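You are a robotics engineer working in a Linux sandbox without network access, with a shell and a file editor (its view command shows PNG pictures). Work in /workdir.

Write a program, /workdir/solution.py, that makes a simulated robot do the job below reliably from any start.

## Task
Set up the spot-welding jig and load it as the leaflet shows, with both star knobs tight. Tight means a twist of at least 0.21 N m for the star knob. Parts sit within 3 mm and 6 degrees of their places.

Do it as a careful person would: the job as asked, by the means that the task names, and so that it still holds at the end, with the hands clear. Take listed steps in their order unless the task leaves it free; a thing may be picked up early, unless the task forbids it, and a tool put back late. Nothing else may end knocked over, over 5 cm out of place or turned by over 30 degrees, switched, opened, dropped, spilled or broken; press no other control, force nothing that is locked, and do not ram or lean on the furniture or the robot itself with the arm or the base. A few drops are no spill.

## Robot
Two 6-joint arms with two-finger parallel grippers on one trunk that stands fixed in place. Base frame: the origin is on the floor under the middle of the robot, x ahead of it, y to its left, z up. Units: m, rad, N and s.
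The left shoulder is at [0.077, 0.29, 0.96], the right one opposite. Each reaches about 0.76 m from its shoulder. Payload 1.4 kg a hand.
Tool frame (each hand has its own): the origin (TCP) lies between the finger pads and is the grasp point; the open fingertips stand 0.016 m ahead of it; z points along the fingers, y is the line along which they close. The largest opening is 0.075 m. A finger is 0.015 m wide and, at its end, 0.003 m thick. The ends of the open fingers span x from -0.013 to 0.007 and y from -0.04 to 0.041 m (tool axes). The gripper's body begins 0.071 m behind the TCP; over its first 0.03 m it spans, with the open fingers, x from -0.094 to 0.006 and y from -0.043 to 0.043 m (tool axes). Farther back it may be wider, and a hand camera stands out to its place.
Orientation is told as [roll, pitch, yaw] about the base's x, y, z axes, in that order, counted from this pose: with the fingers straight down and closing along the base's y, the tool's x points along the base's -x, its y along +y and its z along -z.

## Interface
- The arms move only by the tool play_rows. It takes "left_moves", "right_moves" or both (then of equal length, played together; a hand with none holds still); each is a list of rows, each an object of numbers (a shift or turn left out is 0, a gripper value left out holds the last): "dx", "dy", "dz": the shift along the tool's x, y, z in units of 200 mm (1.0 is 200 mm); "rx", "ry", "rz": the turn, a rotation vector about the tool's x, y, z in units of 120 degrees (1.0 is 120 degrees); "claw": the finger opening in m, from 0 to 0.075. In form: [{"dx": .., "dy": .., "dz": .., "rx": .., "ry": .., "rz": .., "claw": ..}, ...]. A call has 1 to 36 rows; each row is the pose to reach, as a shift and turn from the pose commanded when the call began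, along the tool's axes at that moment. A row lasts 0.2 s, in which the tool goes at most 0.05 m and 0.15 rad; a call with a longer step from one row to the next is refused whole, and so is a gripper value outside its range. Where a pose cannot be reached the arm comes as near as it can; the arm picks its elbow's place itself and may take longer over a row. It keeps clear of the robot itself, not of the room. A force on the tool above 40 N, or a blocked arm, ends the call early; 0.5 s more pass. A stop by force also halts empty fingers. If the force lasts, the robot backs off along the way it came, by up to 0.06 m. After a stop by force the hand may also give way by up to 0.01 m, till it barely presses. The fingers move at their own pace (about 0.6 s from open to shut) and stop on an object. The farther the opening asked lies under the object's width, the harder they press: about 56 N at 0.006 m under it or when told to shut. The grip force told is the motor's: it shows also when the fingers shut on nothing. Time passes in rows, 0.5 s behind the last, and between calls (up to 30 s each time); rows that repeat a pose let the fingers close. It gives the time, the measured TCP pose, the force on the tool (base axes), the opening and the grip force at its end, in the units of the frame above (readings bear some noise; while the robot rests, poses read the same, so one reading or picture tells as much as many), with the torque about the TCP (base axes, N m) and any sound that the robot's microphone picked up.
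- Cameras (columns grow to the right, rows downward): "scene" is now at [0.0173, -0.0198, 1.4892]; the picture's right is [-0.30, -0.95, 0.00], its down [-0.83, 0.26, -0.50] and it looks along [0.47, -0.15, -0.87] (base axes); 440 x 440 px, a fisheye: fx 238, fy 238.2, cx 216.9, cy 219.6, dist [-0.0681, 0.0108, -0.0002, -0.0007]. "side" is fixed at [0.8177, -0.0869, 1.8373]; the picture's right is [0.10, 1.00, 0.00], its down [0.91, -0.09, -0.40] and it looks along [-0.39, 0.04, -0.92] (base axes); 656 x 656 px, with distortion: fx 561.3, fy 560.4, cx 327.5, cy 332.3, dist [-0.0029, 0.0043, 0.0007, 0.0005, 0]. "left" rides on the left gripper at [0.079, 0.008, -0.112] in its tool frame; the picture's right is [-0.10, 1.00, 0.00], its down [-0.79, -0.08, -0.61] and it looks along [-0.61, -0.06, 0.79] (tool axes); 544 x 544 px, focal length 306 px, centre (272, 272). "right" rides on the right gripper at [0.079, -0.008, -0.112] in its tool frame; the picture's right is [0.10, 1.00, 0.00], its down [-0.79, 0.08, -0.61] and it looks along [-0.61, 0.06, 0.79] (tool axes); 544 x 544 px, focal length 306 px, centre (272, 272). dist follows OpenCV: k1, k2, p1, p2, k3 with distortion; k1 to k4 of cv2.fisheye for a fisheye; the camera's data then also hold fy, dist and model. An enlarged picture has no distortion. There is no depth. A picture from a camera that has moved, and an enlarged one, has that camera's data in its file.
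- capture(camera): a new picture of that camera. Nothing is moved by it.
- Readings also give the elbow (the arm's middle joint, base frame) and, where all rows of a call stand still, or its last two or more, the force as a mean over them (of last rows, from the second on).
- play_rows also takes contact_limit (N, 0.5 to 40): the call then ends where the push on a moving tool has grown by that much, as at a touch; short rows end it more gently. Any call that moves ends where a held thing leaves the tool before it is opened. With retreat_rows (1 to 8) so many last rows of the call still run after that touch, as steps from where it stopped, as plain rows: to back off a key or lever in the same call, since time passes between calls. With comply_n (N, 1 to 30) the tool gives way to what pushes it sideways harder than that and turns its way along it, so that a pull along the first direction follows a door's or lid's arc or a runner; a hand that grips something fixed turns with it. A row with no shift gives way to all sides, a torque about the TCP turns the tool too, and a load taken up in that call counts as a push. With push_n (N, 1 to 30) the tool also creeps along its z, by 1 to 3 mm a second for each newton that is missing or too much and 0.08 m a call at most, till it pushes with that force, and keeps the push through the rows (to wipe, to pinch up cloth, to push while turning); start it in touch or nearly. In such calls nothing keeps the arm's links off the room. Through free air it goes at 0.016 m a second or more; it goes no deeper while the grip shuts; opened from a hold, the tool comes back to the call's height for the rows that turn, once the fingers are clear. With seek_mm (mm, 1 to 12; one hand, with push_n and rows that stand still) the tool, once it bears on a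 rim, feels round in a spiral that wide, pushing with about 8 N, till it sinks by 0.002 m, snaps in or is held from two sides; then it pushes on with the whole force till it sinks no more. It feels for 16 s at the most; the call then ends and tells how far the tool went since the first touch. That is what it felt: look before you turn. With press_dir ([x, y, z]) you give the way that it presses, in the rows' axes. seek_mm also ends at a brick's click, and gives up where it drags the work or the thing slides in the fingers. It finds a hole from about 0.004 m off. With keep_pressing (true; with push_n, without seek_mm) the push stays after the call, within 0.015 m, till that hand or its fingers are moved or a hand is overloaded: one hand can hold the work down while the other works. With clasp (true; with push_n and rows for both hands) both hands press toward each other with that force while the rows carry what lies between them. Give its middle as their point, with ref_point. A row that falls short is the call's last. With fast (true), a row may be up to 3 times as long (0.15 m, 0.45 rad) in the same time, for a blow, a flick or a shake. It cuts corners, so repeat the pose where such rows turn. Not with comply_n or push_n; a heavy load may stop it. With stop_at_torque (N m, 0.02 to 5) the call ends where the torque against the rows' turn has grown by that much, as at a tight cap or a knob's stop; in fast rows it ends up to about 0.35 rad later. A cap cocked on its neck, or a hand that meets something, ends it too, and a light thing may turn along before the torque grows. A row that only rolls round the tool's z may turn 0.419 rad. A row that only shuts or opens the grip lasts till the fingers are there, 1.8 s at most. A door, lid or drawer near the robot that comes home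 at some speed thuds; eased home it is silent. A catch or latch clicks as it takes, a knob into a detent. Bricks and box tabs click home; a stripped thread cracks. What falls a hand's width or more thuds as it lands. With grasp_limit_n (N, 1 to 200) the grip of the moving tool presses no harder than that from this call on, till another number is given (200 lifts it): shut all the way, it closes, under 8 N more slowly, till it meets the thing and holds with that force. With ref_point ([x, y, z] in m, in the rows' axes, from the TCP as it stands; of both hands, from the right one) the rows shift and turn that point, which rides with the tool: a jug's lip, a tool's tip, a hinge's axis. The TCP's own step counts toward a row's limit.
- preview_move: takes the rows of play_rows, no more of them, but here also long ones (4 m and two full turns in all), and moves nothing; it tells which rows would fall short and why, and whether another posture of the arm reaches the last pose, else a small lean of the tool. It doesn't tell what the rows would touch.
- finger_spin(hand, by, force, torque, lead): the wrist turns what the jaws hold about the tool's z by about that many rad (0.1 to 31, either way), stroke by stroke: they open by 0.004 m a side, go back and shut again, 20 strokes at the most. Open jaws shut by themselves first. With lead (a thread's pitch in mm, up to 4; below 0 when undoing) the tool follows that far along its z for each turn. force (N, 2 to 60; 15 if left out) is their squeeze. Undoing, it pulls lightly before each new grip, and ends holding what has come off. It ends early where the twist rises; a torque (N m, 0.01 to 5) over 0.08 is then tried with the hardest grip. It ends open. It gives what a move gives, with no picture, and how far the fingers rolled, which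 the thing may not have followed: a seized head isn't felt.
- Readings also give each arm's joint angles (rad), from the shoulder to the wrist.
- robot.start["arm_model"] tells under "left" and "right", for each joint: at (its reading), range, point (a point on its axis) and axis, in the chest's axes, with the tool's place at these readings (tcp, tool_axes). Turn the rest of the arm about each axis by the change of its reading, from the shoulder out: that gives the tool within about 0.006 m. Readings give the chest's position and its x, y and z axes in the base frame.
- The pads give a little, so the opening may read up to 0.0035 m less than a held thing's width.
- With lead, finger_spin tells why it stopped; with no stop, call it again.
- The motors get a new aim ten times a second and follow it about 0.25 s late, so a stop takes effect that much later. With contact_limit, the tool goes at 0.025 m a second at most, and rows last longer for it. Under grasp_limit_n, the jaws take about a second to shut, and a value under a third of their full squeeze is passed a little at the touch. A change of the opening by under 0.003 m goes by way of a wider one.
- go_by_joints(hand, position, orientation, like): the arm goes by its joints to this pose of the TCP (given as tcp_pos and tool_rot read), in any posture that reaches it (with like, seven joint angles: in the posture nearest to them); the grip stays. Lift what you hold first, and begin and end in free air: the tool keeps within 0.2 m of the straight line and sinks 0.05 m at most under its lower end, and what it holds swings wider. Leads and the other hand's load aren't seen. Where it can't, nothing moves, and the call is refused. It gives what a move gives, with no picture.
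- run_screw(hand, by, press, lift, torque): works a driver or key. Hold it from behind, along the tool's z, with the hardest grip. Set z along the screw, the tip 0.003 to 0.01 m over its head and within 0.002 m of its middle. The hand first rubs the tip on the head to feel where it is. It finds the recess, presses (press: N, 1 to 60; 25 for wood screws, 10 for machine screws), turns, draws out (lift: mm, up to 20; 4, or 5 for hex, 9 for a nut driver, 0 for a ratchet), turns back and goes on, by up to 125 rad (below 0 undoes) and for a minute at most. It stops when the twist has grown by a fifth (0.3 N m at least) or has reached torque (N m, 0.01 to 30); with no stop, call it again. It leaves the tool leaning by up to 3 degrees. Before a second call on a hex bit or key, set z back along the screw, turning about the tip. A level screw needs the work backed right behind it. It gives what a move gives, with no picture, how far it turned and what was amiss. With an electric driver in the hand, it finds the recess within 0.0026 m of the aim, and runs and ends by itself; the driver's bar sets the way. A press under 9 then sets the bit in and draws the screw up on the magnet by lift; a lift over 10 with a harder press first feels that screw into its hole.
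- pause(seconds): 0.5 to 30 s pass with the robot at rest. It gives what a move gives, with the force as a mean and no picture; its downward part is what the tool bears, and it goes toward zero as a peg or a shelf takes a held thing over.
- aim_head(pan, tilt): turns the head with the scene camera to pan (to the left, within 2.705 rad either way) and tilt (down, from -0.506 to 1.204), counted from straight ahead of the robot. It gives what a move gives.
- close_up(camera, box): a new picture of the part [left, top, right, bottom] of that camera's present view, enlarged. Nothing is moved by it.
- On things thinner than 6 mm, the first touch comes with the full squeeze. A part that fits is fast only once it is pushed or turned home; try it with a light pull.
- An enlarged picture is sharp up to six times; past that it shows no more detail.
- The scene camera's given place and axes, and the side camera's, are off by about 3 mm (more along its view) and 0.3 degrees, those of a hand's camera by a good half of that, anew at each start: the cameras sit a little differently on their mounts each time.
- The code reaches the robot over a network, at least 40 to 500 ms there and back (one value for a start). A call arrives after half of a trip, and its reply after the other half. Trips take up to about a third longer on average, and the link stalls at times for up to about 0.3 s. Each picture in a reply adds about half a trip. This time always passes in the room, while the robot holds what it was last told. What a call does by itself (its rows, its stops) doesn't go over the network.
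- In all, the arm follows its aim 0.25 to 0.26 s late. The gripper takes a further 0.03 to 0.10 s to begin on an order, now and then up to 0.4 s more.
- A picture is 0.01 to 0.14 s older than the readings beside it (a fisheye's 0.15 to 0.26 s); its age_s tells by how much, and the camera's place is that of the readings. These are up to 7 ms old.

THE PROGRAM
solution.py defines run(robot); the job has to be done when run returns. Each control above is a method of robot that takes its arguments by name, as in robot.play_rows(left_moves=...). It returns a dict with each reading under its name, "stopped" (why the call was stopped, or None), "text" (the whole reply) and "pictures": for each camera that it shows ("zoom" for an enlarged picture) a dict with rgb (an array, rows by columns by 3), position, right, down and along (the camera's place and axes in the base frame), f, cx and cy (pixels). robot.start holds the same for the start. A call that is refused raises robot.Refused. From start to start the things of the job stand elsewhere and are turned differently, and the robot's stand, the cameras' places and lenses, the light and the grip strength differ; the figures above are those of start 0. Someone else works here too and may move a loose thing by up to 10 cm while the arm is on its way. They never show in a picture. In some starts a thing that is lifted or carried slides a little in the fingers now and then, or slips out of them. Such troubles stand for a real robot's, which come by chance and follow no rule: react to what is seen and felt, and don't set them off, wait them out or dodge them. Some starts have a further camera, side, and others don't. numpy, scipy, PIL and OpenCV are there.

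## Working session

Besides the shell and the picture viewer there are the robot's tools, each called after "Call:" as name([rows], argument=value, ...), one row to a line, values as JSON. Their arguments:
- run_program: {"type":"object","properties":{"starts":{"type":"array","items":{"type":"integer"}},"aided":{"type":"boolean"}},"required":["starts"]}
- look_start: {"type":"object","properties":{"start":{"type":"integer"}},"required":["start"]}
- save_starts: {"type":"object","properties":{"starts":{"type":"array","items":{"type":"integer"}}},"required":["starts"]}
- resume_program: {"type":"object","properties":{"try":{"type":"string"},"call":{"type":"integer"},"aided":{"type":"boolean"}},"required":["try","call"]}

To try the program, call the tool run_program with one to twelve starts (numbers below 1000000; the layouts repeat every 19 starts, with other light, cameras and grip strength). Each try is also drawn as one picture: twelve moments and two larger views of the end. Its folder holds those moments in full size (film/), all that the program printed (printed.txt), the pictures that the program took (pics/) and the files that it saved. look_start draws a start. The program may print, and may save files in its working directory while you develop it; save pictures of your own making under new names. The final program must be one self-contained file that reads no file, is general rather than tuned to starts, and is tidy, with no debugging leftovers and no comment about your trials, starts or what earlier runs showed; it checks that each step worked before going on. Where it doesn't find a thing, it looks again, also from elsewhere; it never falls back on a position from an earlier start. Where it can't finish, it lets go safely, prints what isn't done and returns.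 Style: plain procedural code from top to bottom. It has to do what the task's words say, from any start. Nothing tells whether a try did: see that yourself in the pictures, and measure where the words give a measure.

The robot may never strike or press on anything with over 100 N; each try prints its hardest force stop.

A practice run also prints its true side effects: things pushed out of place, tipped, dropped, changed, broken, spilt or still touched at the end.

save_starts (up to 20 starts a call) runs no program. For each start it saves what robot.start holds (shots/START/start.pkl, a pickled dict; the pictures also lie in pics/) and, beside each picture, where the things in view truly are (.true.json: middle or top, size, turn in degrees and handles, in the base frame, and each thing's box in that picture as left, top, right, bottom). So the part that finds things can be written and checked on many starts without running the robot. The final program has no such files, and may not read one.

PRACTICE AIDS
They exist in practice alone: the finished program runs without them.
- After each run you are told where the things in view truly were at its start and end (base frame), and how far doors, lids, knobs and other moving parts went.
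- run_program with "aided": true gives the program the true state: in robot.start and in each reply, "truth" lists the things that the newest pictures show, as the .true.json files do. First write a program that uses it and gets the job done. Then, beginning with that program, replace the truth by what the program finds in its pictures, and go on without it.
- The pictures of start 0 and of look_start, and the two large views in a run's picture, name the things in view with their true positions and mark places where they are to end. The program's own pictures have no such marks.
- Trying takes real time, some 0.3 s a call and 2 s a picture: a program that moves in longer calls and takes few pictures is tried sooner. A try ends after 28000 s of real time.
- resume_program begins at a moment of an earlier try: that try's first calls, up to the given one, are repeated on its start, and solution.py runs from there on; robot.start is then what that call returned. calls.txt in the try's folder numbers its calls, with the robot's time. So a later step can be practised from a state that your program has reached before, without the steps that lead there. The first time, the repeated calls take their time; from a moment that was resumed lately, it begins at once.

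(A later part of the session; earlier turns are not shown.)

View /workdir/v/a.png

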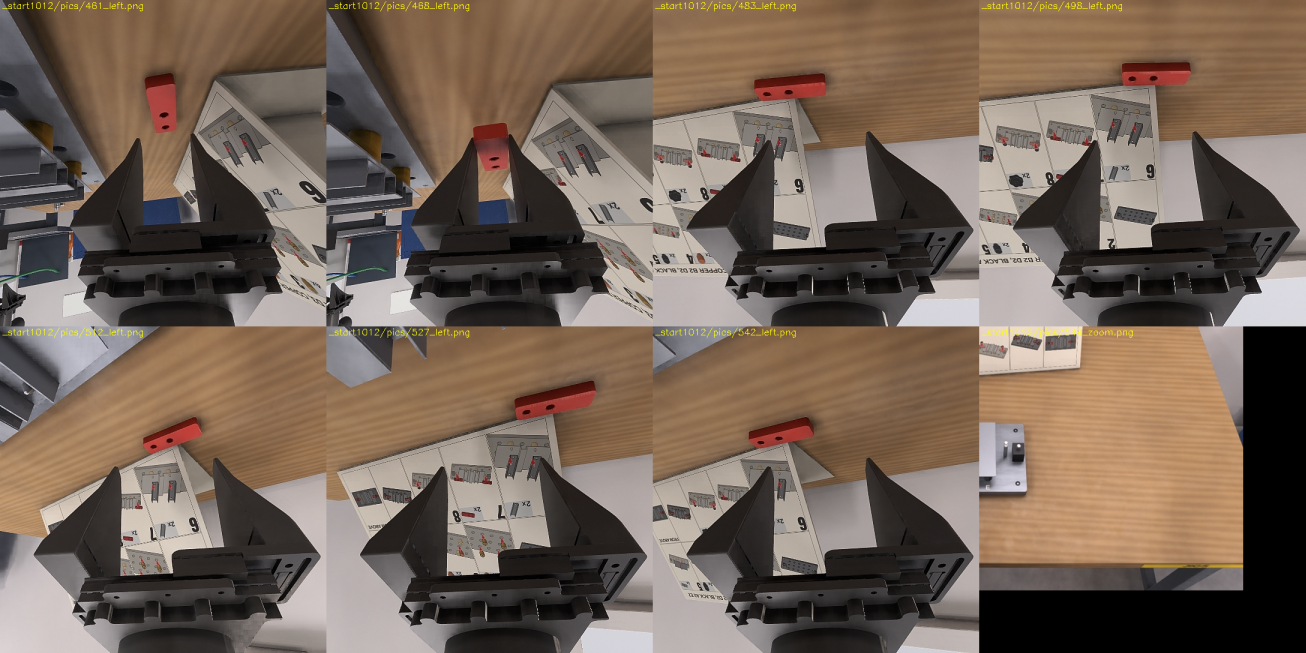

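```bash
cd /workdir; cat src/p6_plan.py; cat dev/t53.py; cat dev/rr.py
```

```text
# ---------------------------------------------------------------- planning grasps and hops

HOVER = 45 * MM
FINGER_ROOM = 6.5 * MM
LOBE = 60 * DEG
KNOB_SEAT = 41.2 * MM
KNOB_TRAVEL = 7.8 * MM
PITCHES = (-30, -20, -10, 0, 10, 20, 27, 34, 40, 44, 47, 50, 53, 56, 60)


def finger_skin(gap):
    points = []
    for z in (16.5, 12, 7, 1, -6, -14, -23, -33, -45, -58):
        far = min(-3 - 0.72 * (16.5 - z), -7.5)
        ys = gap / MM / 2 + np.array([0, 3.5 + max(0, 6 - z) / 3])
        points.append(patch(np.linspace(far, 7.5, int((7.5 - far) / 8) + 2), np.r_[ys, -ys], z))
    return np.vstack(points) * MM


def body_skin(arm, gap):
    half = max(45, gap / MM / 2 + 28)
    rail = patch(np.linspace(-94, 8, 6), np.linspace(-half, half, 6), (-69, -95))
    motor = drum(-44, 0, [(38, -125), (38, -160), (45, -200), (45, -240)], 10)
    camera = apply(arm.mount, patch((-23, -8, 8, 23), (-11, 11), (-37, -20, -3)) * MM)
    return np.vstack([rail * MM, patch(-90, (-30, 0, 30), -52) * MM, motor * MM, camera])


def with_things(heights, items):
    heights = heights.copy()
    for sh, T in items:
        for hull, faces in zip(sh.hulls, placed(sh.solids, T)):
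            cells = cell(apply(T, hull))
            area = tuple(slice(max(i.min() - 1, 0), min(i.max() + 2, n)) for i, n in zip(cells, MAP_SIZE))
            xy = np.mgrid[area].transpose(1, 2, 0) * CELL + MAP_CORNER
            up = np.where(np.abs(faces[:, 2]) < 1e-3, 1e-3, faces[:, 2])
            z = (MM - faces[:, 3] - xy @ faces[:, :2].T) / up
            top, bottom = z[..., up > 0].min(-1), z[..., up < 0].max(-1)
            heights[area] = np.maximum(heights[area], (top > bottom) * (top - MM - job.table))
    return heights


def map_heights(parts, target=None, strange=True):
    """The heights over the table of the jig, these parts, strange things and the robot, widened by several margins.

    The part that is to be gripped counts for all margins but 0.
    """
    around = with_things(job.strange * np.float32(strange), things(parts))
    heights = with_things(around, [(target.shape, target.T)] if target else [])
    heights[:72, 350:650] = heights[:80, 410:590] = 2 * TALL
    for arm in job.arms:
        cv2.circle(heights, [int(i) for i in cell(arm.base)[::-1]], 45, 2 * TALL, -1)
    job.heights = {0: around, **{margin: cv2.dilate(heights, disc(margin / 2)) for margin in (2, 6, 10, 20)}}


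def clearance(poses, points, margin):
    """For each pose, the least height of these points over what lies within the margin."""
    world = apply(poses.astype(np.float32), points.astype(np.float32))
    return (world[..., 2] - job.heights[margin][cell(world)]).min(-1) - job.table


def tip_depth(pitch):
    return (16.5 * np.cos(pitch) + 7.5 * abs(np.sin(pitch))) * MM


def make_grasp(G, width, cost, odd=False):
    """G is the tool's pose on the part. An odd grasp serves only to get the part to a better place."""
    return Record(G=G, width=width * MM, cost=cost, odd=odd, slants=[])


def usual_grasps(kind):
    """Ways to hold a part that rests as it should, each with ways to come at it aslant.

    A part that is taken aslant tips over to the pads as they close.
    """
    if kind in POSTS:
        spots = [(28, a) for a in PITCHES + (-120, -110, -90, -70, -60, -34, 70, 90, 110, 120)]
        spots += [(35, a) for a in PITCHES[-6:]]
        return [make_grasp(tool_pose(Z * z * MM, 0, a * DEG) @ frame(-Z * 9 * MM), 25, (-70 < a < -5) + (z > 30) / 2)
                for z, a in spots]
    faces = {"knob": [(0, 31, 4, 18, 20), (0, 31, 7, 18, 0), (0, 31, 10, 18, 0)],
             "strap": [(0, 26, 2.5, 12, 14)], "panel": [(0, 26, 4, 19.3, 0)],
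             "channel": [(0, 35, 3, 21.6, 20), (16.9, 1.2, 7, 21.6, 42), (-16.9, 1.2, 7, 21.6, 42)]}[kind]
    along = {"knob": (0, -3), "strap": (-12, 12, -30, 30), "panel": (0, -25, 25),
             "channel": (0, -25, 25, -48, 48)}[kind]
    grasps, pad = [], patch(np.linspace(-6, 7, 6), 0, np.arange(-8, 17)) * MM
    for x, (y, width, floor, top, most) in [(x, face) for x in along for face in faces]:
        for pitch, flip in [(a * DEG, flip) for a in PITCHES for flip in (0, np.pi)[:1 + (kind == "strap")]]:
            G = tool_pose((0, y * MM, floor * MM + tip_depth(pitch)), flip, pitch)
            touch = apply(G, pad)
            touch = touch[(touch[:, 2] < top * MM) & (touch[:, 2] > 7 * MM * (kind == "knob"))]
            G = frame(X * (x * MM - touch[:, 0].mean())) @ G
            cost = (abs(x) / 2 + floor - 4) if kind == "knob" else ((width < 5) + (x / 40) ** 2) / 2
            grasps.append(make_grasp(G, width, cost, odd=kind == "knob" and floor > 4))
            grasps[-1].slants = [(turn(Z, a * DEG) @ G, 35 * MM, 3) for a in (-20, 20) if kind == "knob"]
            for a, side in [(a, side) for a in np.linspace(0, most, 4)[1:] * DEG for side in (-1, 1) if most]:
                low = 2 + 10 * np.sin(a)
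                span = width * np.cos(a) + (top - low) * np.sin(a)
                tips = (0, y + side * (span * np.cos(a) - width) / 2, low + span * np.sin(a) / 2)
                tip = frame(np.array(tips) * MM) @ turn(X, side * a) @ frame(np.array((0, -y, -floor)) * MM)
                bite = top - low - span * np.sin(a)
                grasps[-1].slants.append((tip @ G, span * MM, 0.7 + a / (15 * DEG) + (7 / bite) ** 2 * (width > 5)))
    return grasps


def odd_grasps(kind):
    """Ways to hold a part from all round, closing along its y or its z."""
    length = 56 if kind == "gold" else 42
    sections = {"knob": [(0, 12.6, 0, 31), (0, 9, 0, 31), (0, 9, 90, 18)],
                "strap": [(x, 6, *side) for x in (0, -26, 26) for side in ((0, 26), (90, 12))],
                "channel": [(x, 11, *side) for x in (0, -40, 40) for side in ((0, 35), (90, 21.6))],
                "panel": [(x, 11, 0, 26) for x in (0, -40, 40)]}.get(
        kind, [(0, 28, 0, 25), (0, 20, 0, 25), (0, 36, 0, 25), (0, 6, 0, 16), (0, length / 2, 90, length)])
    grasps, angles = [], np.arange(0, 360, 10 if kind in POSTS else 20) * DEG
    for x, z, side, width in sections:
        middle, skew = frame(np.array((x, 0, z)) * MM), (15 if side else 28) * DEG
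        for pitch, flip, depth in patch(angles, (0, np.pi), (7, 13)):
            G = turn(X, side * DEG) @ turn(Y, pitch) @ turn(Z, flip) @ frame(-Z * depth * MM)
            grasps.append(make_grasp(middle @ G, width, 2 + abs(x) / 40 + depth / 10 + (width < 17), odd=True))
            grasps[-1].slants = [(middle @ turn(X, a) @ G @ frame(-X * 4 * MM), (width + 10 * abs(a)) * MM, 3)
                                 for a in (0, -skew, skew) if kind in POSTS] + [(middle @ G, (width - 6) * MM, 4)]
    return grasps


def pose_costs(arm, poses, gap, spare=0.0, headroom=5 * MM):
    """How awkward each of these tool poses is; infinite where it is out of reach or touches something."""
    cost = np.full(len(poses), np.inf)
    ok = np.flatnonzero(poses[:, 2, 2] < -0.45)
    if len(ok) == 0:
        return cost
    slack = np.minimum(*(joints_for(arm, lifted(poses[ok], h))[1] for h in (0, headroom)))
    ok, slack = ok[slack > 0.02 + spare], slack[slack > 0.02 + spare]
    if len(ok) == 0:
        return cost
    body, fingers, shut = body_skin(arm, gap), finger_skin(gap), finger_skin(gap - 2 * FINGER_ROOM)
    for points, margin, least in ((body, 10, 4 * MM), (fingers, 2, 0.5 * MM), (shut, 0, 0.5 * MM)):
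        free = clearance(poses[ok], points, margin) > least + spare / 10 * (margin > 2)
        ok, slack = ok[free], slack[free]
    cost[ok] = ((np.arccos(-poses[ok, 2, 2].clip(-1, 1)) / (35 * DEG)) ** 2 + 0.12 / slack.clip(0.02)
                + 1.5 * (clearance(poses[ok], fingers, 6) < 0.5 * MM) + (clearance(poses[ok], body, 20) < 12 * MM))
    for name, T in job.failures:
        miss = np.abs(poses[ok] - T)
        cost[ok] += 3 * (name == arm.name) * (miss[:, :3, 3].max(1) < 0.025) * (miss[:, :3, :3].max((1, 2)) < 0.3)
    return cost


# A part is held for a purpose: to "pick" it up, "stage" it on the table, "tip" it over, "seat" it or "screw" it.

def likenesses(part, purpose):
    """The turns about its own axis that make no odds to a part."""
    turns = 24 if part.kind in POSTS or (part.kind, purpose) == ("knob", "seat") else part.shape.turns
    return turn(Z, np.arange(turns) * 2 * np.pi / turns)


def holding_costs(arm, kind, poses, G, gap, purpose, spare):
    """The costs for a tool that holds a part at these poses. On the jig, it has to come straight down,
    and to be free to turn a knob by a lobe."""
    cost = pose_costs(arm, poses @ G, gap, spare, 30 * MM if purpose == "seat" else 5 * MM)
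    for a in (0, -LOBE / 2, -LOBE) if kind == "knob" and purpose in ("seat", "screw") else ():
        ok = np.isfinite(cost)
        low = frame(np.outer(job.plate[2, 3] + KNOB_SEAT - poses[ok, 2, 3], Z)) @ poses[ok]
        cost[ok] = np.maximum(cost[ok], pose_costs(arm, low @ turn(Z, a) @ G, gap, spare, 15 * MM))
    return cost


def holds(part, places, ways, purpose):
    """For each place of the part and each way to hold it (an arm and a grasp): the least cost, and how to have it."""
    poses = places[:, None] @ likenesses(part, purpose)
    costs, choices, spare = [], [], {"stage": 0.06, "screw": -0.015}.get(purpose, 0)
    for arm, grasp in ways:
        options = [(grasp.G, grasp.width, 0)] + grasp.slants * (purpose == "pick")
        lean = np.abs(poses[..., 2, :3] @ grasp.G[:3, 1])
        most = {"pick": 0.7 if grasp.odd else 0.13, "stage": 0.13, "tip": 0.3 if part.kind in POSTS else 0.9}
        able = lean < most.get(purpose, 0 if grasp.odd else 0.13)
        cost = np.full((len(options),) + able.shape, np.inf)
        for i, (G, span, extra) in enumerate(options):
            cost[i][able] = holding_costs(arm, part.kind, poses[able], G, span + 2 * FINGER_ROOM, purpose, spare)
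            cost[i] += extra + grasp.cost + 3 * lean ** 2
        cost = cost.transpose(1, 0, 2).reshape(len(places), -1)
        costs.append(cost.min(1))
        choices.append((arm, grasp, options, cost.argmin(1)))
    return Record(poses=poses, costs=np.array(costs).T, choices=choices, purpose=purpose)


def chosen(table, place, way):
    arm, grasp, options, best = table.choices[way]
    option, likeness = divmod(best[place], table.poses.shape[1])
    G, span, _ = options[option]
    return Record(arm=arm, grasp=grasp, T=table.poses[place, likeness], G=G, gap=span + 2 * FINGER_ROOM,
                  purpose=table.purpose)


def free_places(part, rests, most, margin=0.018):
    """Poses in which the part could be set down on free table, spread over the arms' reach."""
    sh = part.shape
    room = cv2.distanceTransform(job.top & (job.heights[2] == 0), cv2.DIST_L2, 3) * CELL
    grid = patch(np.arange(0.25, 0.6, 0.015), np.arange(-0.6, 0.61, 0.015), job.table)
    grid = grid[(room[cell(grid)] > np.ptp(sh.corners[:, :2], axis=0).min() / 2 + margin)
                & (np.min([norm(grid[:, :2] - arm.base[:2]) for arm in job.arms], 0) < 0.52)]
    merit = np.minimum(room[cell(grid)], 0.05 + margin) - 0.1 * norm(grid - job.plate[:3, 3])
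    places = []
    for _ in range(min(most, len(grid))):
        spot = grid[merit.argmax()]
        merit[norm(grid - spot) < 0.05] -= 1
        for rest in rests:
            turns = sh.turns if rest[2, 2] > 0.99 else 1
            for yaw in np.arange(0, 359 / turns, 30) * DEG if turns else [0]:
                T = resting(sh, rest, *spot[:2], yaw, job.table)
                if room[cell(apply(T, np.vstack([sh.skin, sh.corners])))].min() > margin:
                    places.append(T)
    return np.array(places).reshape(-1, 4, 4)


def calibrated():
    return [arm for arm in job.arms if len(arm.sightings) >= 3]


def ways_to_hold(grasps):
    return [(arm, grasp) for arm in calibrated() for grasp in grasps]


def plan_hop(part, goals, purpose, effort):
    """The first hop of the cheapest way for the part to one of the goals, or None.

    With more effort it may go by way of the table (1), and be taken by an odd grasp or be tipped over (2).
    """
    map_heights(others_than(part), part)
    ways = ways_to_hold(USUAL_GRASPS[part.kind])
    if effort == 2:
        odd = ways_to_hold(ODD_GRASPS[part.kind])
        costs = holds(part, part.T[None], odd, "pick").costs[0]
        ways += [odd[i] for i in np.argsort(costs)[:80] if costs[i] < np.inf]
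    start = holds(part, part.T[None], ways, "pick")
    if np.isinf(start.costs).all():
        return None
    map_heights(others_than(part))
    tables = [(holds(part, goals, ways, purpose), np.zeros(len(goals)))]
    places = free_places(part, RESTS[part.kind][:1 if part.T[2, 2] > 0.9 else None], 24) if effort else []
    if len(places):
        stage = holds(part, places, ways, "stage")
        onward, ahead = tables[0][0].costs.min(0), np.full(len(places), np.inf)
        for _ in range(3):
            ahead = np.minimum(ahead, (stage.costs + onward).min(1) + 3 + 2 * norm(places[:, :3, 3] - job.plate[:3, 3]))
            onward = np.minimum(onward, (stage.costs + ahead[:, None]).min(0))
        tables.append((stage, ahead))
    totals = [start.costs[0] + table.costs + ahead[:, None] for table, ahead in tables]
    if effort == 2 and min(total.min() for total in totals) == np.inf:
        places = lifted(free_places(part, turn(X, np.array([15, 30, 50, 70, 90, 110, 125]) * DEG), 4, 0.035), 5 * MM)
        places = np.vstack([places] + [places @ turn(Z, np.pi)] * (part.kind == "strap"))
        if len(places):
            tables.append((holds(part, places, ways, "tip"), 10 + 12 * np.arccos(places[:, 2, 2])))
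            totals.append(start.costs[0] + tables[-1][0].costs + tables[-1][1][:, None])
    best = int(np.argmin([total.min() for total in totals]))
    place, way = np.unravel_index(totals[best].argmin(), totals[best].shape)
    if np.isinf(totals[best].min()):
        return None
    return Record(part=part, pick=chosen(start, 0, way), put=chosen(tables[best][0], place, way),
                  cost=totals[best].min())


USUAL_GRASPS = {kind: usual_grasps(kind) for kind in COUNTS if kind != "holder"}
ODD_GRASPS = {kind: odd_grasps(kind) for kind in USUAL_GRASPS}


from t12 import *
import sol
def setup():
    world(1,0); print(job.plate[:3,3],[(p.kind,p.T[:2,3].round(3).tolist()) for p in job.parts if p.kind in('holder','black')])
    G=[p for p in job.parts if p.kind=='gold']; slots=job.plate@np.array(STEPS[0][1])
    for p,x in zip(G[:3],slots): p.T=x; p.seated=True
    g=G[3]; g.T=resting(g.shape,ON_SIDE,.482-.002,.402+.001,-20*DEG,.74)
    return g,slots[3:]
if __name__=='__main__':
    g,goals=setup()
    def picks():
        map_heights(others_than(g),g); ways=ways_to_hold(USUAL_GRASPS['gold']+ODD_GRASPS['gold']); t=holds(g,g.T[None],ways,'pick'); c=t.costs[0]
        print(np.isfinite(c).sum(),[(desc(chosen(t,0,i)),ways[i][1].width,round(c[i],1)) for i in np.argsort(c)[:4] if c[i]<np.inf])
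    picks()
    b=min((p for p in job.parts if p.kind=='black'),key=lambda p:norm(p.T[:3,3]-g.T[:3,3])); job.parts.remove(b); picks()
    h=best_hop([g],goals); print(h and (desc(h.pick),desc(h.put),h.put.purpose,h.cost))
import sys,time,pickle,glob,json,os; sys.path.insert(0,'/workdir/dev'); sys.path.insert(0,'/workdir')
from mont import mont
import sol
from sol import *
np.set_printoptions(precision=2,suppress=True,linewidth=170)
class Run:
    def __init__(s,run,start):
        s.dir=glob.glob(f'/workdir/runs/{run:03d}_start{start}')[0]; s.calls=pickle.load(open(s.dir+'/calls.pkl','rb'))
        files=sorted((f for f in glob.glob(s.dir+'/pics/*.png') if not os.path.basename(f).startswith('000')),key=lambda f:int(os.path.basename(f).split('_')[0]))
        s.file={}; it=iter(files)
        for n,name,k,r,p in s.calls:
            if name in('capture','close_up'): s.file[n]=next(it)
        s.by={c[0]:c for c in s.calls}
    def pic(s,n):
        p=dict(list(s.by[n][4].values())[0]); p['rgb']=cv2.imread(s.file[n])[:,:,::-1].copy(); return p
    def states(s): return sorted(int(f[-8:-4]) for f in glob.glob(s.dir+'/dbg/state_*.pkl'))
    def state(s,n,views=False):
        st=pickle.load(open(s.dir+'/dbg/state_%04d.pkl'%n,'rb')); vars(job).update(st)
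        job.parts=[Record(**q,shape=SHAPES[q['kind']]) for q in st['parts']]; job.arms=[Record(**a) for a in st['arms']]
        job.top=np.unpackbits(st['top'])[:500000].reshape(500,1000); job.strange=cv2.imdecode(st['strange'],0).astype(np.float32)/500
        job.reply=[c[3] for c in s.calls if c[0]<=n and 'left_tcp_pos' in c[3]][-1]; vars(job).setdefault('failures',[]); map_heights(job.parts); job.held=job.handled=None
        for q in job.parts: vars(q).setdefault('sure',True); vars(q).setdefault('tight',False)
        if views: job.view=s.overview(n); job.colours=colour_maps(job.view); job.whole={k:s.overview(m) for k,m in st.get('whole_n',{}).items()}; [setattr(v,'spots',np.array([q['T'][:3,3] for q in pickle.load(open(s.dir+'/dbg/state_%04d.pkl'%st['whole_n'][k],'rb'))['parts']])) for k,v in job.whole.items()]
    def overview(s,n):
        n=max(c[0] for c in s.calls if c[0]<=n and c[1]=='close_up' and c[2]['camera']=='scene')
        t=[s.pic(i) for i in range(n-3,n+1)]; return make_view(stitched(t),getattr(job,'levelling',np.eye(4))@camera_pose(t[0]))
    def hand(s,n):
        arm=[a for a in job.arms if a.name==s.by[n][2]['camera']][0]; job.reply=[c[3] for c in s.calls if c[0]<=n and 'left_tcp_pos' in c[3]][-1]
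        job.robot=Record(pause=lambda seconds:{},capture=lambda camera:{'pictures':{camera:s.pic(n)}}); return arm,hand_view(arm)
def draw(view,items,scale=2,img=None,hidden=(),col=(0,255,0)):
    if img is None: img=cv2.resize(view.rgb[:,:,::-1].astype(np.uint8),None,fx=scale,fy=scale,interpolation=cv2.INTER_CUBIC)
    for sh,T in items:
        e=outline(sh,T,view,hidden)
        if len(e):
            for p in (project(view,apply(T,e[:,:3]))+.5)*scale-.5: cv2.circle(img,(int(p[0]*16),int(p[1]*16)),8,col,-1,cv2.LINE_AA,4)
    return img
def desc(c):
    T=c.T@c.G; return '%s %s yaw%d p%d s%d'%(c.arm.name,T[:3,3].round(3),round(np.arctan2(-T[0,1],T[1,1])/DEG),round(np.arctan2(-T[2,0],-T[2,2])/DEG),round(np.arcsin(T[2,1])/DEG))
def row_pose(row): return nudge(np.array([row[k] for k in ('dx','dy','dz','rx','ry','rz')])*np.r_[[.2]*3,[120*DEG]*3])
def trace(R,n0,n1,name=None,full=()):
    R.state(n0)
    for n in range(n0+1,n1+1):
        _,nm,k,r,p=R.by[n]
        if 'left_tcp_pos' in r: job.reply=r
        for arm in job.arms:
            rows=k.get(arm.name+'_moves')
            if rows:
                if n in full: print('   ',' '.join(str((true_pose(arm,solve(arm,arm.aim@row_pose(w))[0],arm.errors)[:3,3]*1000).round().astype(int)) for w in rows))
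                arm.aim=arm.aim@row_pose(rows[-1])
                print(n,len(rows),'aim',(true_pose(arm,aimed(arm),arm.errors)[:3,3]*1000).round(),'miss',offset(reading(arm),arm.aim)*np.r_[[1000]*3,[57.3]*3],'F',r[arm.name+'_force'],'slack %.2f'%solve(arm,arm.aim)[1],'gap %.1f'%(finger_gap(arm)*1000),[(t['centre'],t['yaw']) for t in r.get('truth',[]) if name and name in t['name']],r['stopped'] or '')
                if r['stopped']: arm.aim=reading(arm)
            if nm=='go_by_joints' and k['hand']==arm.name: arm.aim=frame(k['position'],Rotation.from_euler('xyz',k['orientation']).as_matrix())@DOWN
```

```bash
cd /workdir; cat src/p5_survey.py
```

```text
# ---------------------------------------------------------------- finding the things on the table

COUNTS = {"holder": 1, "panel": 1, "channel": 2, "strap": 2, "gold": 4, "copper": 2, "black": 2, "knob": 2}
ON_SIDE = turn(Y, np.pi / 2)
RESTS = {kind: [np.eye(4)] + [ON_SIDE] * (kind in POSTS) for kind in COUNTS}
CELL = 2 * MM
MAP_SIZE = np.array([500, 1000])
MAP_CORNER = np.array([0.0, -1.0])
TALL = 0.3


def stitched(tiles, f=700.0, size=(1700, 440)):
    """One picture from enlarged parts of a view, which differ in exposure."""
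    total, weights = np.zeros(size[::-1] + (3,), np.float32), np.full(size[::-1] + (1,), 1e-9, np.float32)
    for tile in tiles:
        s = f / tile["f"]
        M = np.c_[np.eye(2) * s, (np.array(size) - 1) / 2 - s * (np.array([tile["cx"], tile["cy"]]) - 0.5)]
        image = cv2.warpAffine(tile["rgb"].astype(np.float32), M, size, None, cv2.INTER_CUBIC, cv2.BORDER_REPLICATE)
        weight = cv2.warpAffine(np.float32(np.outer(*map(np.hanning, tile["rgb"].shape[:2]))), M, size)[..., None]
        both = (np.minimum(weight, weights) > 1e-4)[..., 0]
        if both.any():
            image *= np.median((total[both] / weights[both] + 1) / (image[both].clip(0) + 1), 0)
        total, weights = total + image * weight, weights + weight
    return {"rgb": (total / weights).clip(0, 255), "f": f, "cx": size[0] / 2, "cy": size[1] / 2}


def overview():
    """The head's view of the whole table, with both arms out of the way."""
    for arm in job.arms:
        park(arm)
    lens, tiles = job.lens, []
    for middle in (0.3, -0.3, 0.9, -0.9):
        a = np.arctan(middle + np.array([-0.318, 0.318]))
        left, right = (lens["cx"] + lens["f"] * a * np.polyval(np.r_[lens["dist"][::-1], 1], a * a)).tolist()
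        part = [left, lens["cy"] - 25, right, lens["cy"] + 25]
        tiles.append(call("close_up", camera="scene", box=part)["pictures"]["zoom"])
    return make_view(stitched(tiles), job.levelling @ camera_pose(tiles[0]))


def find_plate(view):
    """Finds the jig's plate, and turns the head camera's frame so that the plate is level in it."""
    grid = patch(np.arange(0.3, 0.8, 0.008), np.arange(-0.45, 0.45, 0.008), np.arange(-30, 31, 3) * DEG)
    for height, yaw in [(z, a) for a in (0, 60 * DEG, -60 * DEG) for z in (0.76, 0.72, 0.8)]:
        poses = frame(grid * (1, 1, 0) + Z * height) @ turn(Z, grid[:, 2] + yaw)
        face = PLATE.edges[PLATE.edges[:, 2] == 0]
        score = np.concatenate([match(face, chunk, view, 4, 100) for chunk in np.array_split(poses, 40)])
        found = []
        for _ in range(4):
            best = score.argmax()
            score[norm(grid[:, :2] - grid[best, :2]) < 0.03] = -1
            found.append(search(PLATE, poses[best], [view], poses[best], doubt(6, 10, 0, 2), (3, 2, 1, 1)))
        T = max(found, key=lambda pair: pair[1])[0]
        fit = refine([(PLATE, np.eye(4))], T, [view], T, doubt(10, 10, 0.35, 3))
        if fit.share > 0.8:
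            job.plate = frame(fit.T[:3, 3]) @ turn(Z, heading(fit.T))
            job.table = job.plate[2, 3] - PLATE_THICKNESS
            job.levelling = job.plate @ inv(fit.T)
            view.T = job.levelling @ view.T
            return True
    return False


def colour_maps(view):
    """How much each pixel looks like each kind of thing, judged against the table's wood."""
    logs = np.log(cv2.GaussianBlur(view.rgb.astype(np.float32), (0, 0), 0.7) + 12)
    around = apply(job.plate, patch(np.arange(-20, 21), np.arange(-50, 51), 0) * 0.01 - Z * PLATE_THICKNESS)
    col, row = np.rint(project(view, around)).clip(0, view.size - 1).astype(int).T
    warm = logs[row, col][logs[row, col, 0] - logs[row, col, 2] > 0.3]
    logs -= np.median(warm if len(warm) else logs[row, col], 0)
    red, blue, light = logs[..., 0] - logs[..., 1], logs[..., 2] - logs[..., 1], logs[..., 1]
    depth, hue = np.hypot(red, blue), np.arctan2(blue, red) / DEG
    vivid = np.clip((depth - 0.08) / 0.1, 0, 1)
    hues = (-150, -54), (-54, -3), (-3, 72), (78, 170)
    gold, copper, strap, cool = (vivid * ((hue > a) & (hue < b)) for a, b in hues)
    grey = cool * (depth < 0.6)
    dark = (light < -1.1) & (depth < 0.6) & (gold + copper + strap < 0.9)
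    return {"wood": (depth < 0.16) & (light > -0.8), "holder": cool - grey, "gold": gold, "copper": copper,
            "strap": strap * (depth > 0.22), "black": np.maximum(grey * (light < -0.25), dark),
            "knob": np.maximum(grey * (light < 0.05), dark), "panel": grey * (light > -0.6),
            "channel": grey * (light > -1.3)}


def things(parts):
    return [(PLATE, job.plate)] + [(part.shape, part.T) for part in parts]


def solids_of(items):
    return [faces for sh, T in items for faces in placed(sh.solids, T)]


def centre_of(sh, T):
    return apply(T, Z * sh.middle)


def resting(sh, rest, x, y, yaw, level):
    """The pose of a thing that rests on this level, with its middle over x, y."""
    T = rest @ frame(-Z * sh.middle)
    return frame((x, y, level - apply(T, sh.corners)[:, 2].min())) @ turn(Z, yaw) @ T


def paint(image, pixels, value):
    outer = cv2.convexHull(np.rint(pixels.clip(-5000, 5000) * 8).astype(np.int32))
    cv2.fillConvexPoly(image, outer, value, cv2.LINE_8, 3)


def disc(radius):
    return cv2.getStructuringElement(cv2.MORPH_ELLIPSE, (2 * round(radius) + 1,) * 2)


def silhouettes(view, items, grow):
    mask = np.zeros(view.size[::-1], np.uint8)
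    for sh, T in items:
        for hull in sh.hulls:
            paint(mask, project(view, apply(T, hull)), 1)
    return cv2.dilate(mask, disc(grow))


def cell(points):
    """Row and column of the map's cells under these points."""
    index = np.rint((points[..., :2] - MAP_CORNER) / CELL).clip(0, MAP_SIZE - 1).astype(int)
    return index[..., 0], index[..., 1]


def flattened(view, mask):
    """What the picture's mask tells of each cell of the map, at the table's level."""
    cells = np.float32([(0, 0), (0, 499), (999, 0), (999, 499)])
    pixels = project(view, np.c_[cells[:, ::-1] * CELL + MAP_CORNER, [job.table] * 4])
    M = cv2.getPerspectiveTransform(pixels.astype(np.float32), cells)
    return cv2.warpPerspective(mask.astype(np.uint8), M, (1000, 500), flags=cv2.INTER_NEAREST)


def map_table(view, colours, parts):
    """Maps the table's top, and the heights of whatever isn't one of the known things."""
    wood = cv2.morphologyEx(flattened(view, colours["wood"]), cv2.MORPH_OPEN, disc(2))
    known = flattened(view, silhouettes(view, things(parts), 4))
    labels = cv2.connectedComponents(wood | known)[1]
    top = np.zeros_like(wood)
    paint(top, np.argwhere((labels == labels[cell(job.plate[:3, 3])]) & (wood > 0))[:, ::-1], 1)
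    other, inner, middle = 1 - (wood | known), cv2.erode(top, disc(4)), cell(job.plate[:3, 3])[0]
    other[:middle] &= inner[:middle]
    bulk = cv2.dilate(cv2.morphologyEx(other, cv2.MORPH_OPEN, disc(42)), disc(25)) & other
    bulk = cv2.morphologyEx(bulk, cv2.MORPH_OPEN, disc(12)) & inner
    beside = 1 - cv2.dilate(top, disc(40))
    beside[:top.any(1).argmax()] = 0
    job.top = inner - bulk
    other = cv2.morphologyEx(other & inner, cv2.MORPH_OPEN, disc(3))
    job.strange = np.maximum(other * 0.06, (bulk | beside) * TALL).astype(np.float32)


def examine(kind, T, view, colour, hidden, sigma):
    """Fits one thing near the pose T, and rates the fit from 0 to about 1."""
    sh = SHAPES[kind]
    pivot = frame(centre_of(sh, T))
    T = search(sh, T, [view], pivot, sigma, (2, 1, 1), hidden, 200, [colour])[0]
    fit = refine([(sh, np.eye(4))], T, [view], pivot, sigma, hidden=hidden, reaches=(2, 2))
    edges = match(outline(sh, fit.T, view, hidden), fit.T[None], view, 1)[0]
    inside = tint(sh, fit.T[None], view, colour, hidden)[0]
    mask = silhouettes(view, [(sh, fit.T)], 2)
    ring = cv2.dilate(mask, disc(3)) > mask
    spill = (colour[ring] > 0.95).sum() / (ring.sum() + 1)
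    fit.kind = kind
    fit.rating = (1.5 * edges + 0.5) * fit.share * min(fit.count / 50, 1)
    fit.rating *= min(inside + 0.3, 1) * (1 - min(2 * spill, 0.3))
    return fit


def candidates(kind, view, colour, items, most):
    """Fits of this kind of thing at the places where its colour shows and nothing known explains it."""
    sh, hidden = SHAPES[kind], solids_of(items)
    colour = colour * (1 - silhouettes(view, items, 2))
    size, length = np.sort(np.ptp(sh.corners[:, :2], axis=0))
    span = size * view.f / norm(view.T[:3, 3] - job.plate[:3, 3])
    blurred = cv2.GaussianBlur(colour.astype(np.float32), (0, 0), min(0.35 * span, 20))
    peaks = np.argwhere((blurred > 0.2) & (blurred == cv2.dilate(blurred, np.ones((9, 9)))))
    spots = on_level(view, peaks[np.argsort(-blurred[tuple(peaks.T)]), ::-1], job.table + sh.middle)
    shrinks = np.maximum(np.rint(span / 25 * np.array([1.5, 1])), (2, 1)).clip(1, 4).tolist()
    fits, tried = [], []
    for spot in spots[job.top[cell(spots)] > 0]:
        if len(tried) == most or any(norm(spot - other) < 0.4 * size for other in tried):
            continue
        tried.append(spot)
        for rest in RESTS[kind]:
            turns = sh.turns if rest[2, 2] > 0.5 else 1
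            level = resting(sh, rest, 0, 0, 0, job.table)[2, 3] + (rest[:3, 2] * sh.middle)[2]
            spot = on_level(view, project(view, spot[None]), level)[0]
            starts = [search(sh, resting(sh, rest, *spot[:2], yaw, job.table), [view], frame(spot),
                             doubt(max(length / MM / 7, 5), 0, 0, 8 * (turns > 0)), shrinks, hidden, 150, [colour])
                      for yaw in (np.arange(0, 359 / turns, 20) * DEG if turns else [0])]
            for T, _ in sorted(starts, key=lambda pair: -pair[1])[:4]:
                fits.append(examine(kind, T, view, colour, hidden, doubt(2, 0, 0, 5 * (turns > 0))))
    return fits


def overlaps(fit, part):
    points = apply(fit.T, np.vstack([SHAPES[fit.kind].skin * 0.8, Z * SHAPES[fit.kind].middle]))
    faces = planes(apply(part.T, part.shape.corners))
    return ((points @ faces[:, :3].T + faces[:, 3]).max(1) < MM).mean() > 0.15


def new_part(kind, T, rating):
    """A part that has been whole before is in doubt when found anew: it may have fallen any way up."""
    return Record(kind=kind, shape=SHAPES[kind], T=T, rating=rating, seated=False, tight=False,
                  sure=kind not in job.whole)


def lacking():
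    return [kind for kind in COUNTS if sum(part.kind == kind for part in job.parts) < COUNTS[kind]]


def detect(view, colours):
    """Adds to the list of parts those that are lacking and show in this view."""
    for group in (["holder"], ["panel"], ["strap"], ["gold", "copper"], ["black", "knob"], ["channel"]):
        if not set(group) & set(lacking()):
            continue
        fits = [fit for kind in group
                for fit in candidates(kind, view, colours[kind], things(job.parts), COUNTS[kind] + 4)]
        new = []
        for fit in sorted(fits, key=lambda fit: -fit.rating):
            if fit.rating > 0.55 and not any(overlaps(fit, part) for part in new):
                new.append(new_part(fit.kind, fit.T, fit.rating))
                if fit.kind in lacking():
                    job.parts.append(new[-1])


def snapshot():
    """What is kept of the overview to compare later ones with: its picture, and where the parts were."""
    return Record(soft=job.view.soft, spots=np.array([part.T[:3, 3] for part in job.parts]).reshape(-1, 3))


def changes(view, before):
    """Where an overview differs from an earlier one."""
    ratio = np.log(view.soft / before.soft)
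    return np.abs(ratio - np.median(ratio[::4, ::4], (0, 1))).max(2) > 0.07


def reexamine(part, sigma):
    others = things(others_than(part))
    covered = silhouettes(job.view, others, 2) > silhouettes(job.view, [(part.shape, part.T)], 0)
    return examine(part.kind, part.T, job.view, job.colours[part.kind] * ~covered, solids_of(others), sigma)


def stirred(before, seated):
    """The seated or the loose parts that were handled, or look different, since an earlier overview."""
    changed = changes(job.view, before)
    return [part for part in job.parts if part.seated == seated
            and (part is job.handled or changed[silhouettes(job.view, [(part.shape, part.T)], 2) > 0].mean() > 0.03)]


def follow(part):
    """Checks in the overview that a loose part is where it should be, and strikes it off if not."""
    fit = reexamine(part, doubt(2, 0, 0, 2 * turnable(part)))
    if fit.rating > min(0.7 * part.rating, 0.65) and fit.share > 0.7:
        part.T, part.rating = fit.T, fit.rating
    else:
        job.parts.remove(part)


def audit(part):
    """Puts a seated part in doubt if the overview doesn't show it in its place."""
    if part.kind in POSTS and any(other.kind == "panel" and other.seated for other in job.parts):
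        return
    fit = reexamine(part, doubt(2, 0, 0, 2 * turnable(part)))
    if fit.count > 40 and (fit.share < 0.6 or norm(offset(fit.T, part.T)[:3]) > 4.5 * MM):
        part.seated = part.sure = False


def askew(part):
    """Whether a loose part lies on something other than the table."""
    return not part.seated and apply(part.T, part.shape.corners)[:, 2].min() > job.table + 8 * MM


def survey():
    """Follows the parts in a new overview, finds those that have gone, and maps the table."""
    before = snapshot()
    job.view = overview()
    job.colours = colour_maps(job.view)
    for part in stirred(before, False):
        follow(part)
    if lacking():
        map_table(job.view, job.colours, job.parts)
        detect(job.view, job.colours)
    map_table(job.view, job.colours, job.parts)
    if not lacking() and not any(askew(part) or not part.sure for part in job.parts):
        for part in stirred(job.audited, True):
            audit(part)
        job.audited = snapshot()
    for kind in set(COUNTS) - set(lacking()):
        if (job.handled or kind not in job.whole) and all(part.sure for part in job.parts if part.kind == kind):
            job.whole[kind] = snapshot()
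    job.handled = None
    map_heights(job.parts)


def others_than(part):
    return [other for other in job.parts if other is not part]


def turnable(part):
    """Whether a turn about the upright changes how the part looks."""
    return part.shape.turns > 0 or abs(part.T[2, 2]) < 0.7
```

```bash
cd /workdir; cat dev/t12.py; cat runs/028_start1012/pics/549_zoom.json | head -c 700; echo; cat src/p4_arm.py | sed -n 1,140p
```

```text
from tt import *
def world(s,dx=0):
    st=pickle.load(open(f'/workdir/shots/{s}/start.pkl','rb')); job.reply=st
    job.arms=[make_arm(n,st) for n in('left','right')]
    for a in job.arms: a.errors[10]=dx; a.sightings=[0]*5
    tr=json.load(open(glob.glob(f'/workdir/shots/{s}/pics/*scene*.true.json')[0])); tr=tr['things'] if isinstance(tr,dict) else tr
    h=[t for t in tr if t['name'].startswith('blue')][0]['centre']
    job.table=.74; job.plate=frame(({6:.507,14:.507,17:.557}.get(s,.457),{11:0,18:.2}.get(s,round((h[1]-.275)*20)/20),.758)); job.parts=[]; job.failures=[]
    for t in tr:
        if t['name'] in KIND:
            k,T,ly=truth_pose(t,.74)
            if ly: T=resting(SHAPES[k],ON_SIDE,*T[:2,3],{4:85,5:89,7:88,10:-13,11:-92,18:-8}[s]*DEG,.74)
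            job.parts.append(Record(kind=k,shape=SHAPES[k],T=T,seated=False,sure=True,tight=False))
    g=np.stack(np.meshgrid(np.arange(500)*CELL,np.arange(1000)*CELL-1-job.plate[1,3],indexing='ij'))
    leaf=(g[0]>job.plate[0,3]+.25)&(abs(g[1]-.05)<.23)
    job.top=((g[0]>.233)&(abs(g[1])<.64)&~leaf).astype(np.uint8); job.strange=((leaf|((abs(g[1])>.73)&(g[0]>.22)))*TALL).astype(np.float32)
import json
def desc(c):
    T=c.T@c.G; return '%s p%d s%d'%(c.arm.name[0],round(np.arctan2(-T[2,0],-T[2,2])/DEG),round(np.arcsin(T[2,1])/DEG))
if __name__=='__main__':
  for s in [int(a) for a in sys.argv[2:]] or range(19):
    world(s,float(sys.argv[1])); t=time.time(); out=[]; n=0
    if lacking(): print('lack',lacking())
    for kind,slots,_ in STEPS:
        slots=[job.plate@x for x in slots]; k=0
        while slots and k<12:
            k+=1; P=[p for p in job.parts if p.kind==kind and not p.seated]
            h=best_hop(P,np.array(slots))
            if not h:
                out.append('FAIL:%s%s'%(kind,[p.T[:2,3].round(3).tolist() for p in P]))
                for p,x in zip(P,slots): p.T=x; p.seated=True
                break
            h.final=h.put.purpose=='seat'; h.part.T=h.put.T; n+=1
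            h.goal=int(np.argmin([norm(x[:3,3]-h.put.T[:3,3]) for x in slots])) if h.final else None
            if h.goal is not None: slots.pop(h.goal); h.part.seated=True
            if h.goal is None or h.cost>7: out.append('%s(%s>%s%s %.1f)'%(kind[:3],desc(h.pick),desc(h.put)[2:-3],'' if h.goal is not None else '*'+'O'*h.pick.grasp.odd+'T'*(h.put.purpose=='tip'),h.cost))
    print(s,n,'hops',round(time.time()-t),'s',' '.join(out),flush=True)
{"position": [0.0215, -0.0, 1.4903], "right": [0.0, -1.0, 0.0], "down": [-0.8599, 0.0, -0.5105], "along": [0.5105, 0.0, -0.8599], "f": 688.2, "cx": 12.1, "cy": 219.8, "age_s": 0.199}
# ---------------------------------------------------------------- the arms
# Joints, alike for both arms: swing, shoulder, elbow, wrist pitch, wrist yaw, roll.

DOWN = frame(R=np.diag([-1.0, 1.0, -1.0]))
STRETCH = 5
FRICTION = np.array([2.5, 11, 2.5, 2.5, 5, 4]) * 1e-3
BACK_OFF = np.array([13, 32, 18, 18, 19, 18]) * 1e-3
COMPLIANCE = np.array([0, 11, 14, 105, 125, 0]) * 1e-3
WEIGHTS = {"gold": 1.2, "copper": 1.4, "black": 1.3, "panel": 3.4, "channel": 1.05, "strap": 1.6, "knob": 0.1}


def make_arm(name, start):
    """Link lengths and joint ranges, taken from the robot's own description."""
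    model = start["arm_model"][name]
    side = 1 if name == "left" else -1
    points = np.array(model["point"])[[0, 1, 3, 4, 5, 6]] + start["chest position"]
    at, limits = np.array(model["at"])[[0, 1, 3, 4, 5, 6]], np.array(model["range"])[[0, 1, 3, 4, 5, 6]]
    axis = np.array(model["axis"][5])
    wrist = points[4] - axis * ((points[4] - points[5]) @ axis)
    upper, fore = points[2] - points[1], points[3] - points[2]
    slopes = [np.arctan2(v[2], v @ np.cross(model["axis"][1], Z)) for v in (upper, fore)]
    tcp = np.array(model["tool_axes"]) @ (np.array(model["tcp"]) + start["chest position"] - wrist)
    limits = np.sort((limits - [[0], [0], [0], [0], [np.pi / 2], [0]]) * [[-side], [1], [1], [1], [side], [side]])
    arm = Record(name=name, side=side, base=np.r_[points[0, :2], points[1, 2]], tcp=tcp, limits=limits,
                 links=(norm(points[1, :2] - points[0, :2]), norm(upper), norm(fore), norm(wrist - points[3])),
                 bend=at[2] - slopes[0] + slopes[1], errors=np.zeros(len(ERROR_SIGMA)), sightings=[],
                 parked=False, astray=False, lead=np.zeros(6), sag=np.zeros(6))
    arm.aim = reading(arm)
    arm.mount = inv(arm.aim) @ camera_pose(start["pictures"][name])
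    return arm


def forward(arm, q):
    q = np.asarray(q, float)
    slopes = (0 * q[..., 0], np.pi / 2 - q[..., 1], np.pi / 2 + arm.bend - q[..., 1:3].sum(-1),
              np.pi / 2 - q[..., 1:4].sum(-1))
    out = sum(length * np.cos(a) for length, a in zip(arm.links, slopes))
    up = sum(length * np.sin(a) for length, a in zip(arm.links, slopes))
    return (frame(arm.base) @ turn(Z, q[..., 0]) @ frame(np.stack([out, 0 * out, up], -1))
            @ turn(Y, q[..., 1:4].sum(-1) - np.pi) @ turn(X, q[..., 4]) @ turn(Z, q[..., 5]) @ DOWN @ frame(arm.tcp))


def solve(arm, T):
    """Joint angles for tool poses, and their slack: how far they stay from the joints' limits, or STRETCH
    times how far from full stretch. Below 0, the pose is out of reach."""
    wrist = T[..., :3, 3] - T[..., :3, :3] @ arm.tcp - arm.base
    swing = np.arctan2(wrist[..., 1], wrist[..., 0])
    c, s = np.cos(swing), np.sin(swing)
    zx, zy, zz = (T[..., i, 2] for i in range(3))
    pitch = np.arctan2(-(c * zx + s * zy), -zz)
    yaw = np.arcsin(np.clip(c * zy - s * zx, -1, 1))
    roll = np.arctan2(s * T[..., 0, 0] - c * T[..., 1, 0], c * T[..., 1, 1] - s * T[..., 0, 1])
    stub, upper, fore, last = arm.links
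    out = norm(wrist[..., :2]) - stub + last * np.sin(pitch)
    up = wrist[..., 2] + last * np.cos(pitch)
    span = np.hypot(out, up)
    fold = np.arccos(np.clip((span ** 2 - upper ** 2 - fore ** 2) / (2 * upper * fore), -1, 1))
    shoulder = np.pi / 2 - np.arctan2(up, out) - np.arctan2(fore * np.sin(fold), upper + fore * np.cos(fold))
    q = np.stack([swing, shoulder, fold + arm.bend, pitch + np.pi - shoulder - fold - arm.bend, yaw, roll], -1)
    slack = np.minimum(q - arm.limits[:, 0], arm.limits[:, 1] - q).min(-1)
    return q, np.minimum(slack, (upper + fore - span) * STRETCH)


def tool_pose(position, yaw, pitch):
    """Fingers closing level; pitch leans them away from the camera's side."""
    return frame(position) @ turn(Z, yaw) @ turn(Y, -np.asarray(pitch)) @ DOWN


def reading(arm):
    R = Rotation.from_euler("xyz", job.reply[arm.name + "_tool_rot"]).as_matrix()
    return frame(job.reply[arm.name + "_tcp_pos"], R) @ DOWN


def finger_gap(arm):
    return job.reply[arm.name + "_finger_gap"]


# What the readings miss: joint offsets, sag under gravity, the arm's seat, the camera's mount.
ERROR_SIGMA = np.r_[10, 10, 8, 50, 30, 50, 6, 4, 10, 6, 15, 5, 7, 5, 12, 0.1, [1.2] * 3, [3] * 3] * 1e-3


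def joint_errors(q, errors):
    upper, fore, hand = np.sin(q[..., 1]), np.sin(q[..., 1:3].sum(-1) - 0.24), np.sin(q[..., 1:4].sum(-1))
    sag = np.stack([0 * upper, (upper + 0.7 * fore - 1.3) * errors[6], (fore - 0.9) * errors[7],
                    hand * errors[8], np.sin(q[..., 4]) * errors[9], 0 * upper], -1)
    return errors[:6] + sag


def base_shift(arm, errors):
    return frame(arm.base) @ nudge(errors[10:16]) @ frame(-arm.base)


def true_pose(arm, q, errors):
    return base_shift(arm, errors) @ forward(arm, q + joint_errors(q, errors))


def where(arm):
    """The tool's true pose, as well as the calibration tells it."""
    return true_pose(arm, joints_now(arm), arm.errors)


def joints_for(arm, T):
    """The joint readings at which the tool truly has this pose, and the least slack, read or true."""
    q, slack = solve(arm, inv(base_shift(arm, arm.errors)) @ T)
    q = q - joint_errors(q, arm.errors)
    read = np.minimum(q - arm.limits[:, 0], arm.limits[:, 1] - q).min(-1)
    return q, np.min([slack, read, solve(arm, T)[1]], 0)


def inward(arm, poses):
    return unit((arm.base - poses[..., :3, 3]) * (1, 1, 0))


def over(arm, T, heights):
    """Poses at these heights over T, drawn toward the shoulder where the arm would be too stretched."""
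    poses = frame(np.multiply.outer(heights, Z)) @ T
    least = np.minimum(joints_for(arm, T)[1], 0.04) + np.minimum(heights, 0.04) / 2
    for _ in range(3):
        lack = np.clip(least - joints_for(arm, poses)[1], 0, 0.15) / STRETCH
        poses = frame(inward(arm, poses) * lack[..., None]) @ poses
    return poses


def mount(arm, errors):
    return frame(errors[16:19]) @ arm.mount @ frame(R=rot(errors[19:22]))


def call(name, **arguments):
    reply = getattr(job.robot, name)(**arguments)
    if "time" in reply and "left_tcp_pos" in reply:
        job.reply = reply
    return reply


def play(arm, joints, claw=None, **options):
    """Runs the arm through these joint angles, a row or more for each; False if it was stopped."""
    arm.parked = False
    joints = np.clip(joints, arm.limits[:, 0] + 0.004, arm.limits[:, 1] - 0.004)
    poses = forward(arm, [q for a, b in zip([aimed(arm), *joints], joints) for q in joint_path(arm, a, b, 0.045, 0.14)])
    for first in range(0, len(poses), 36):
```

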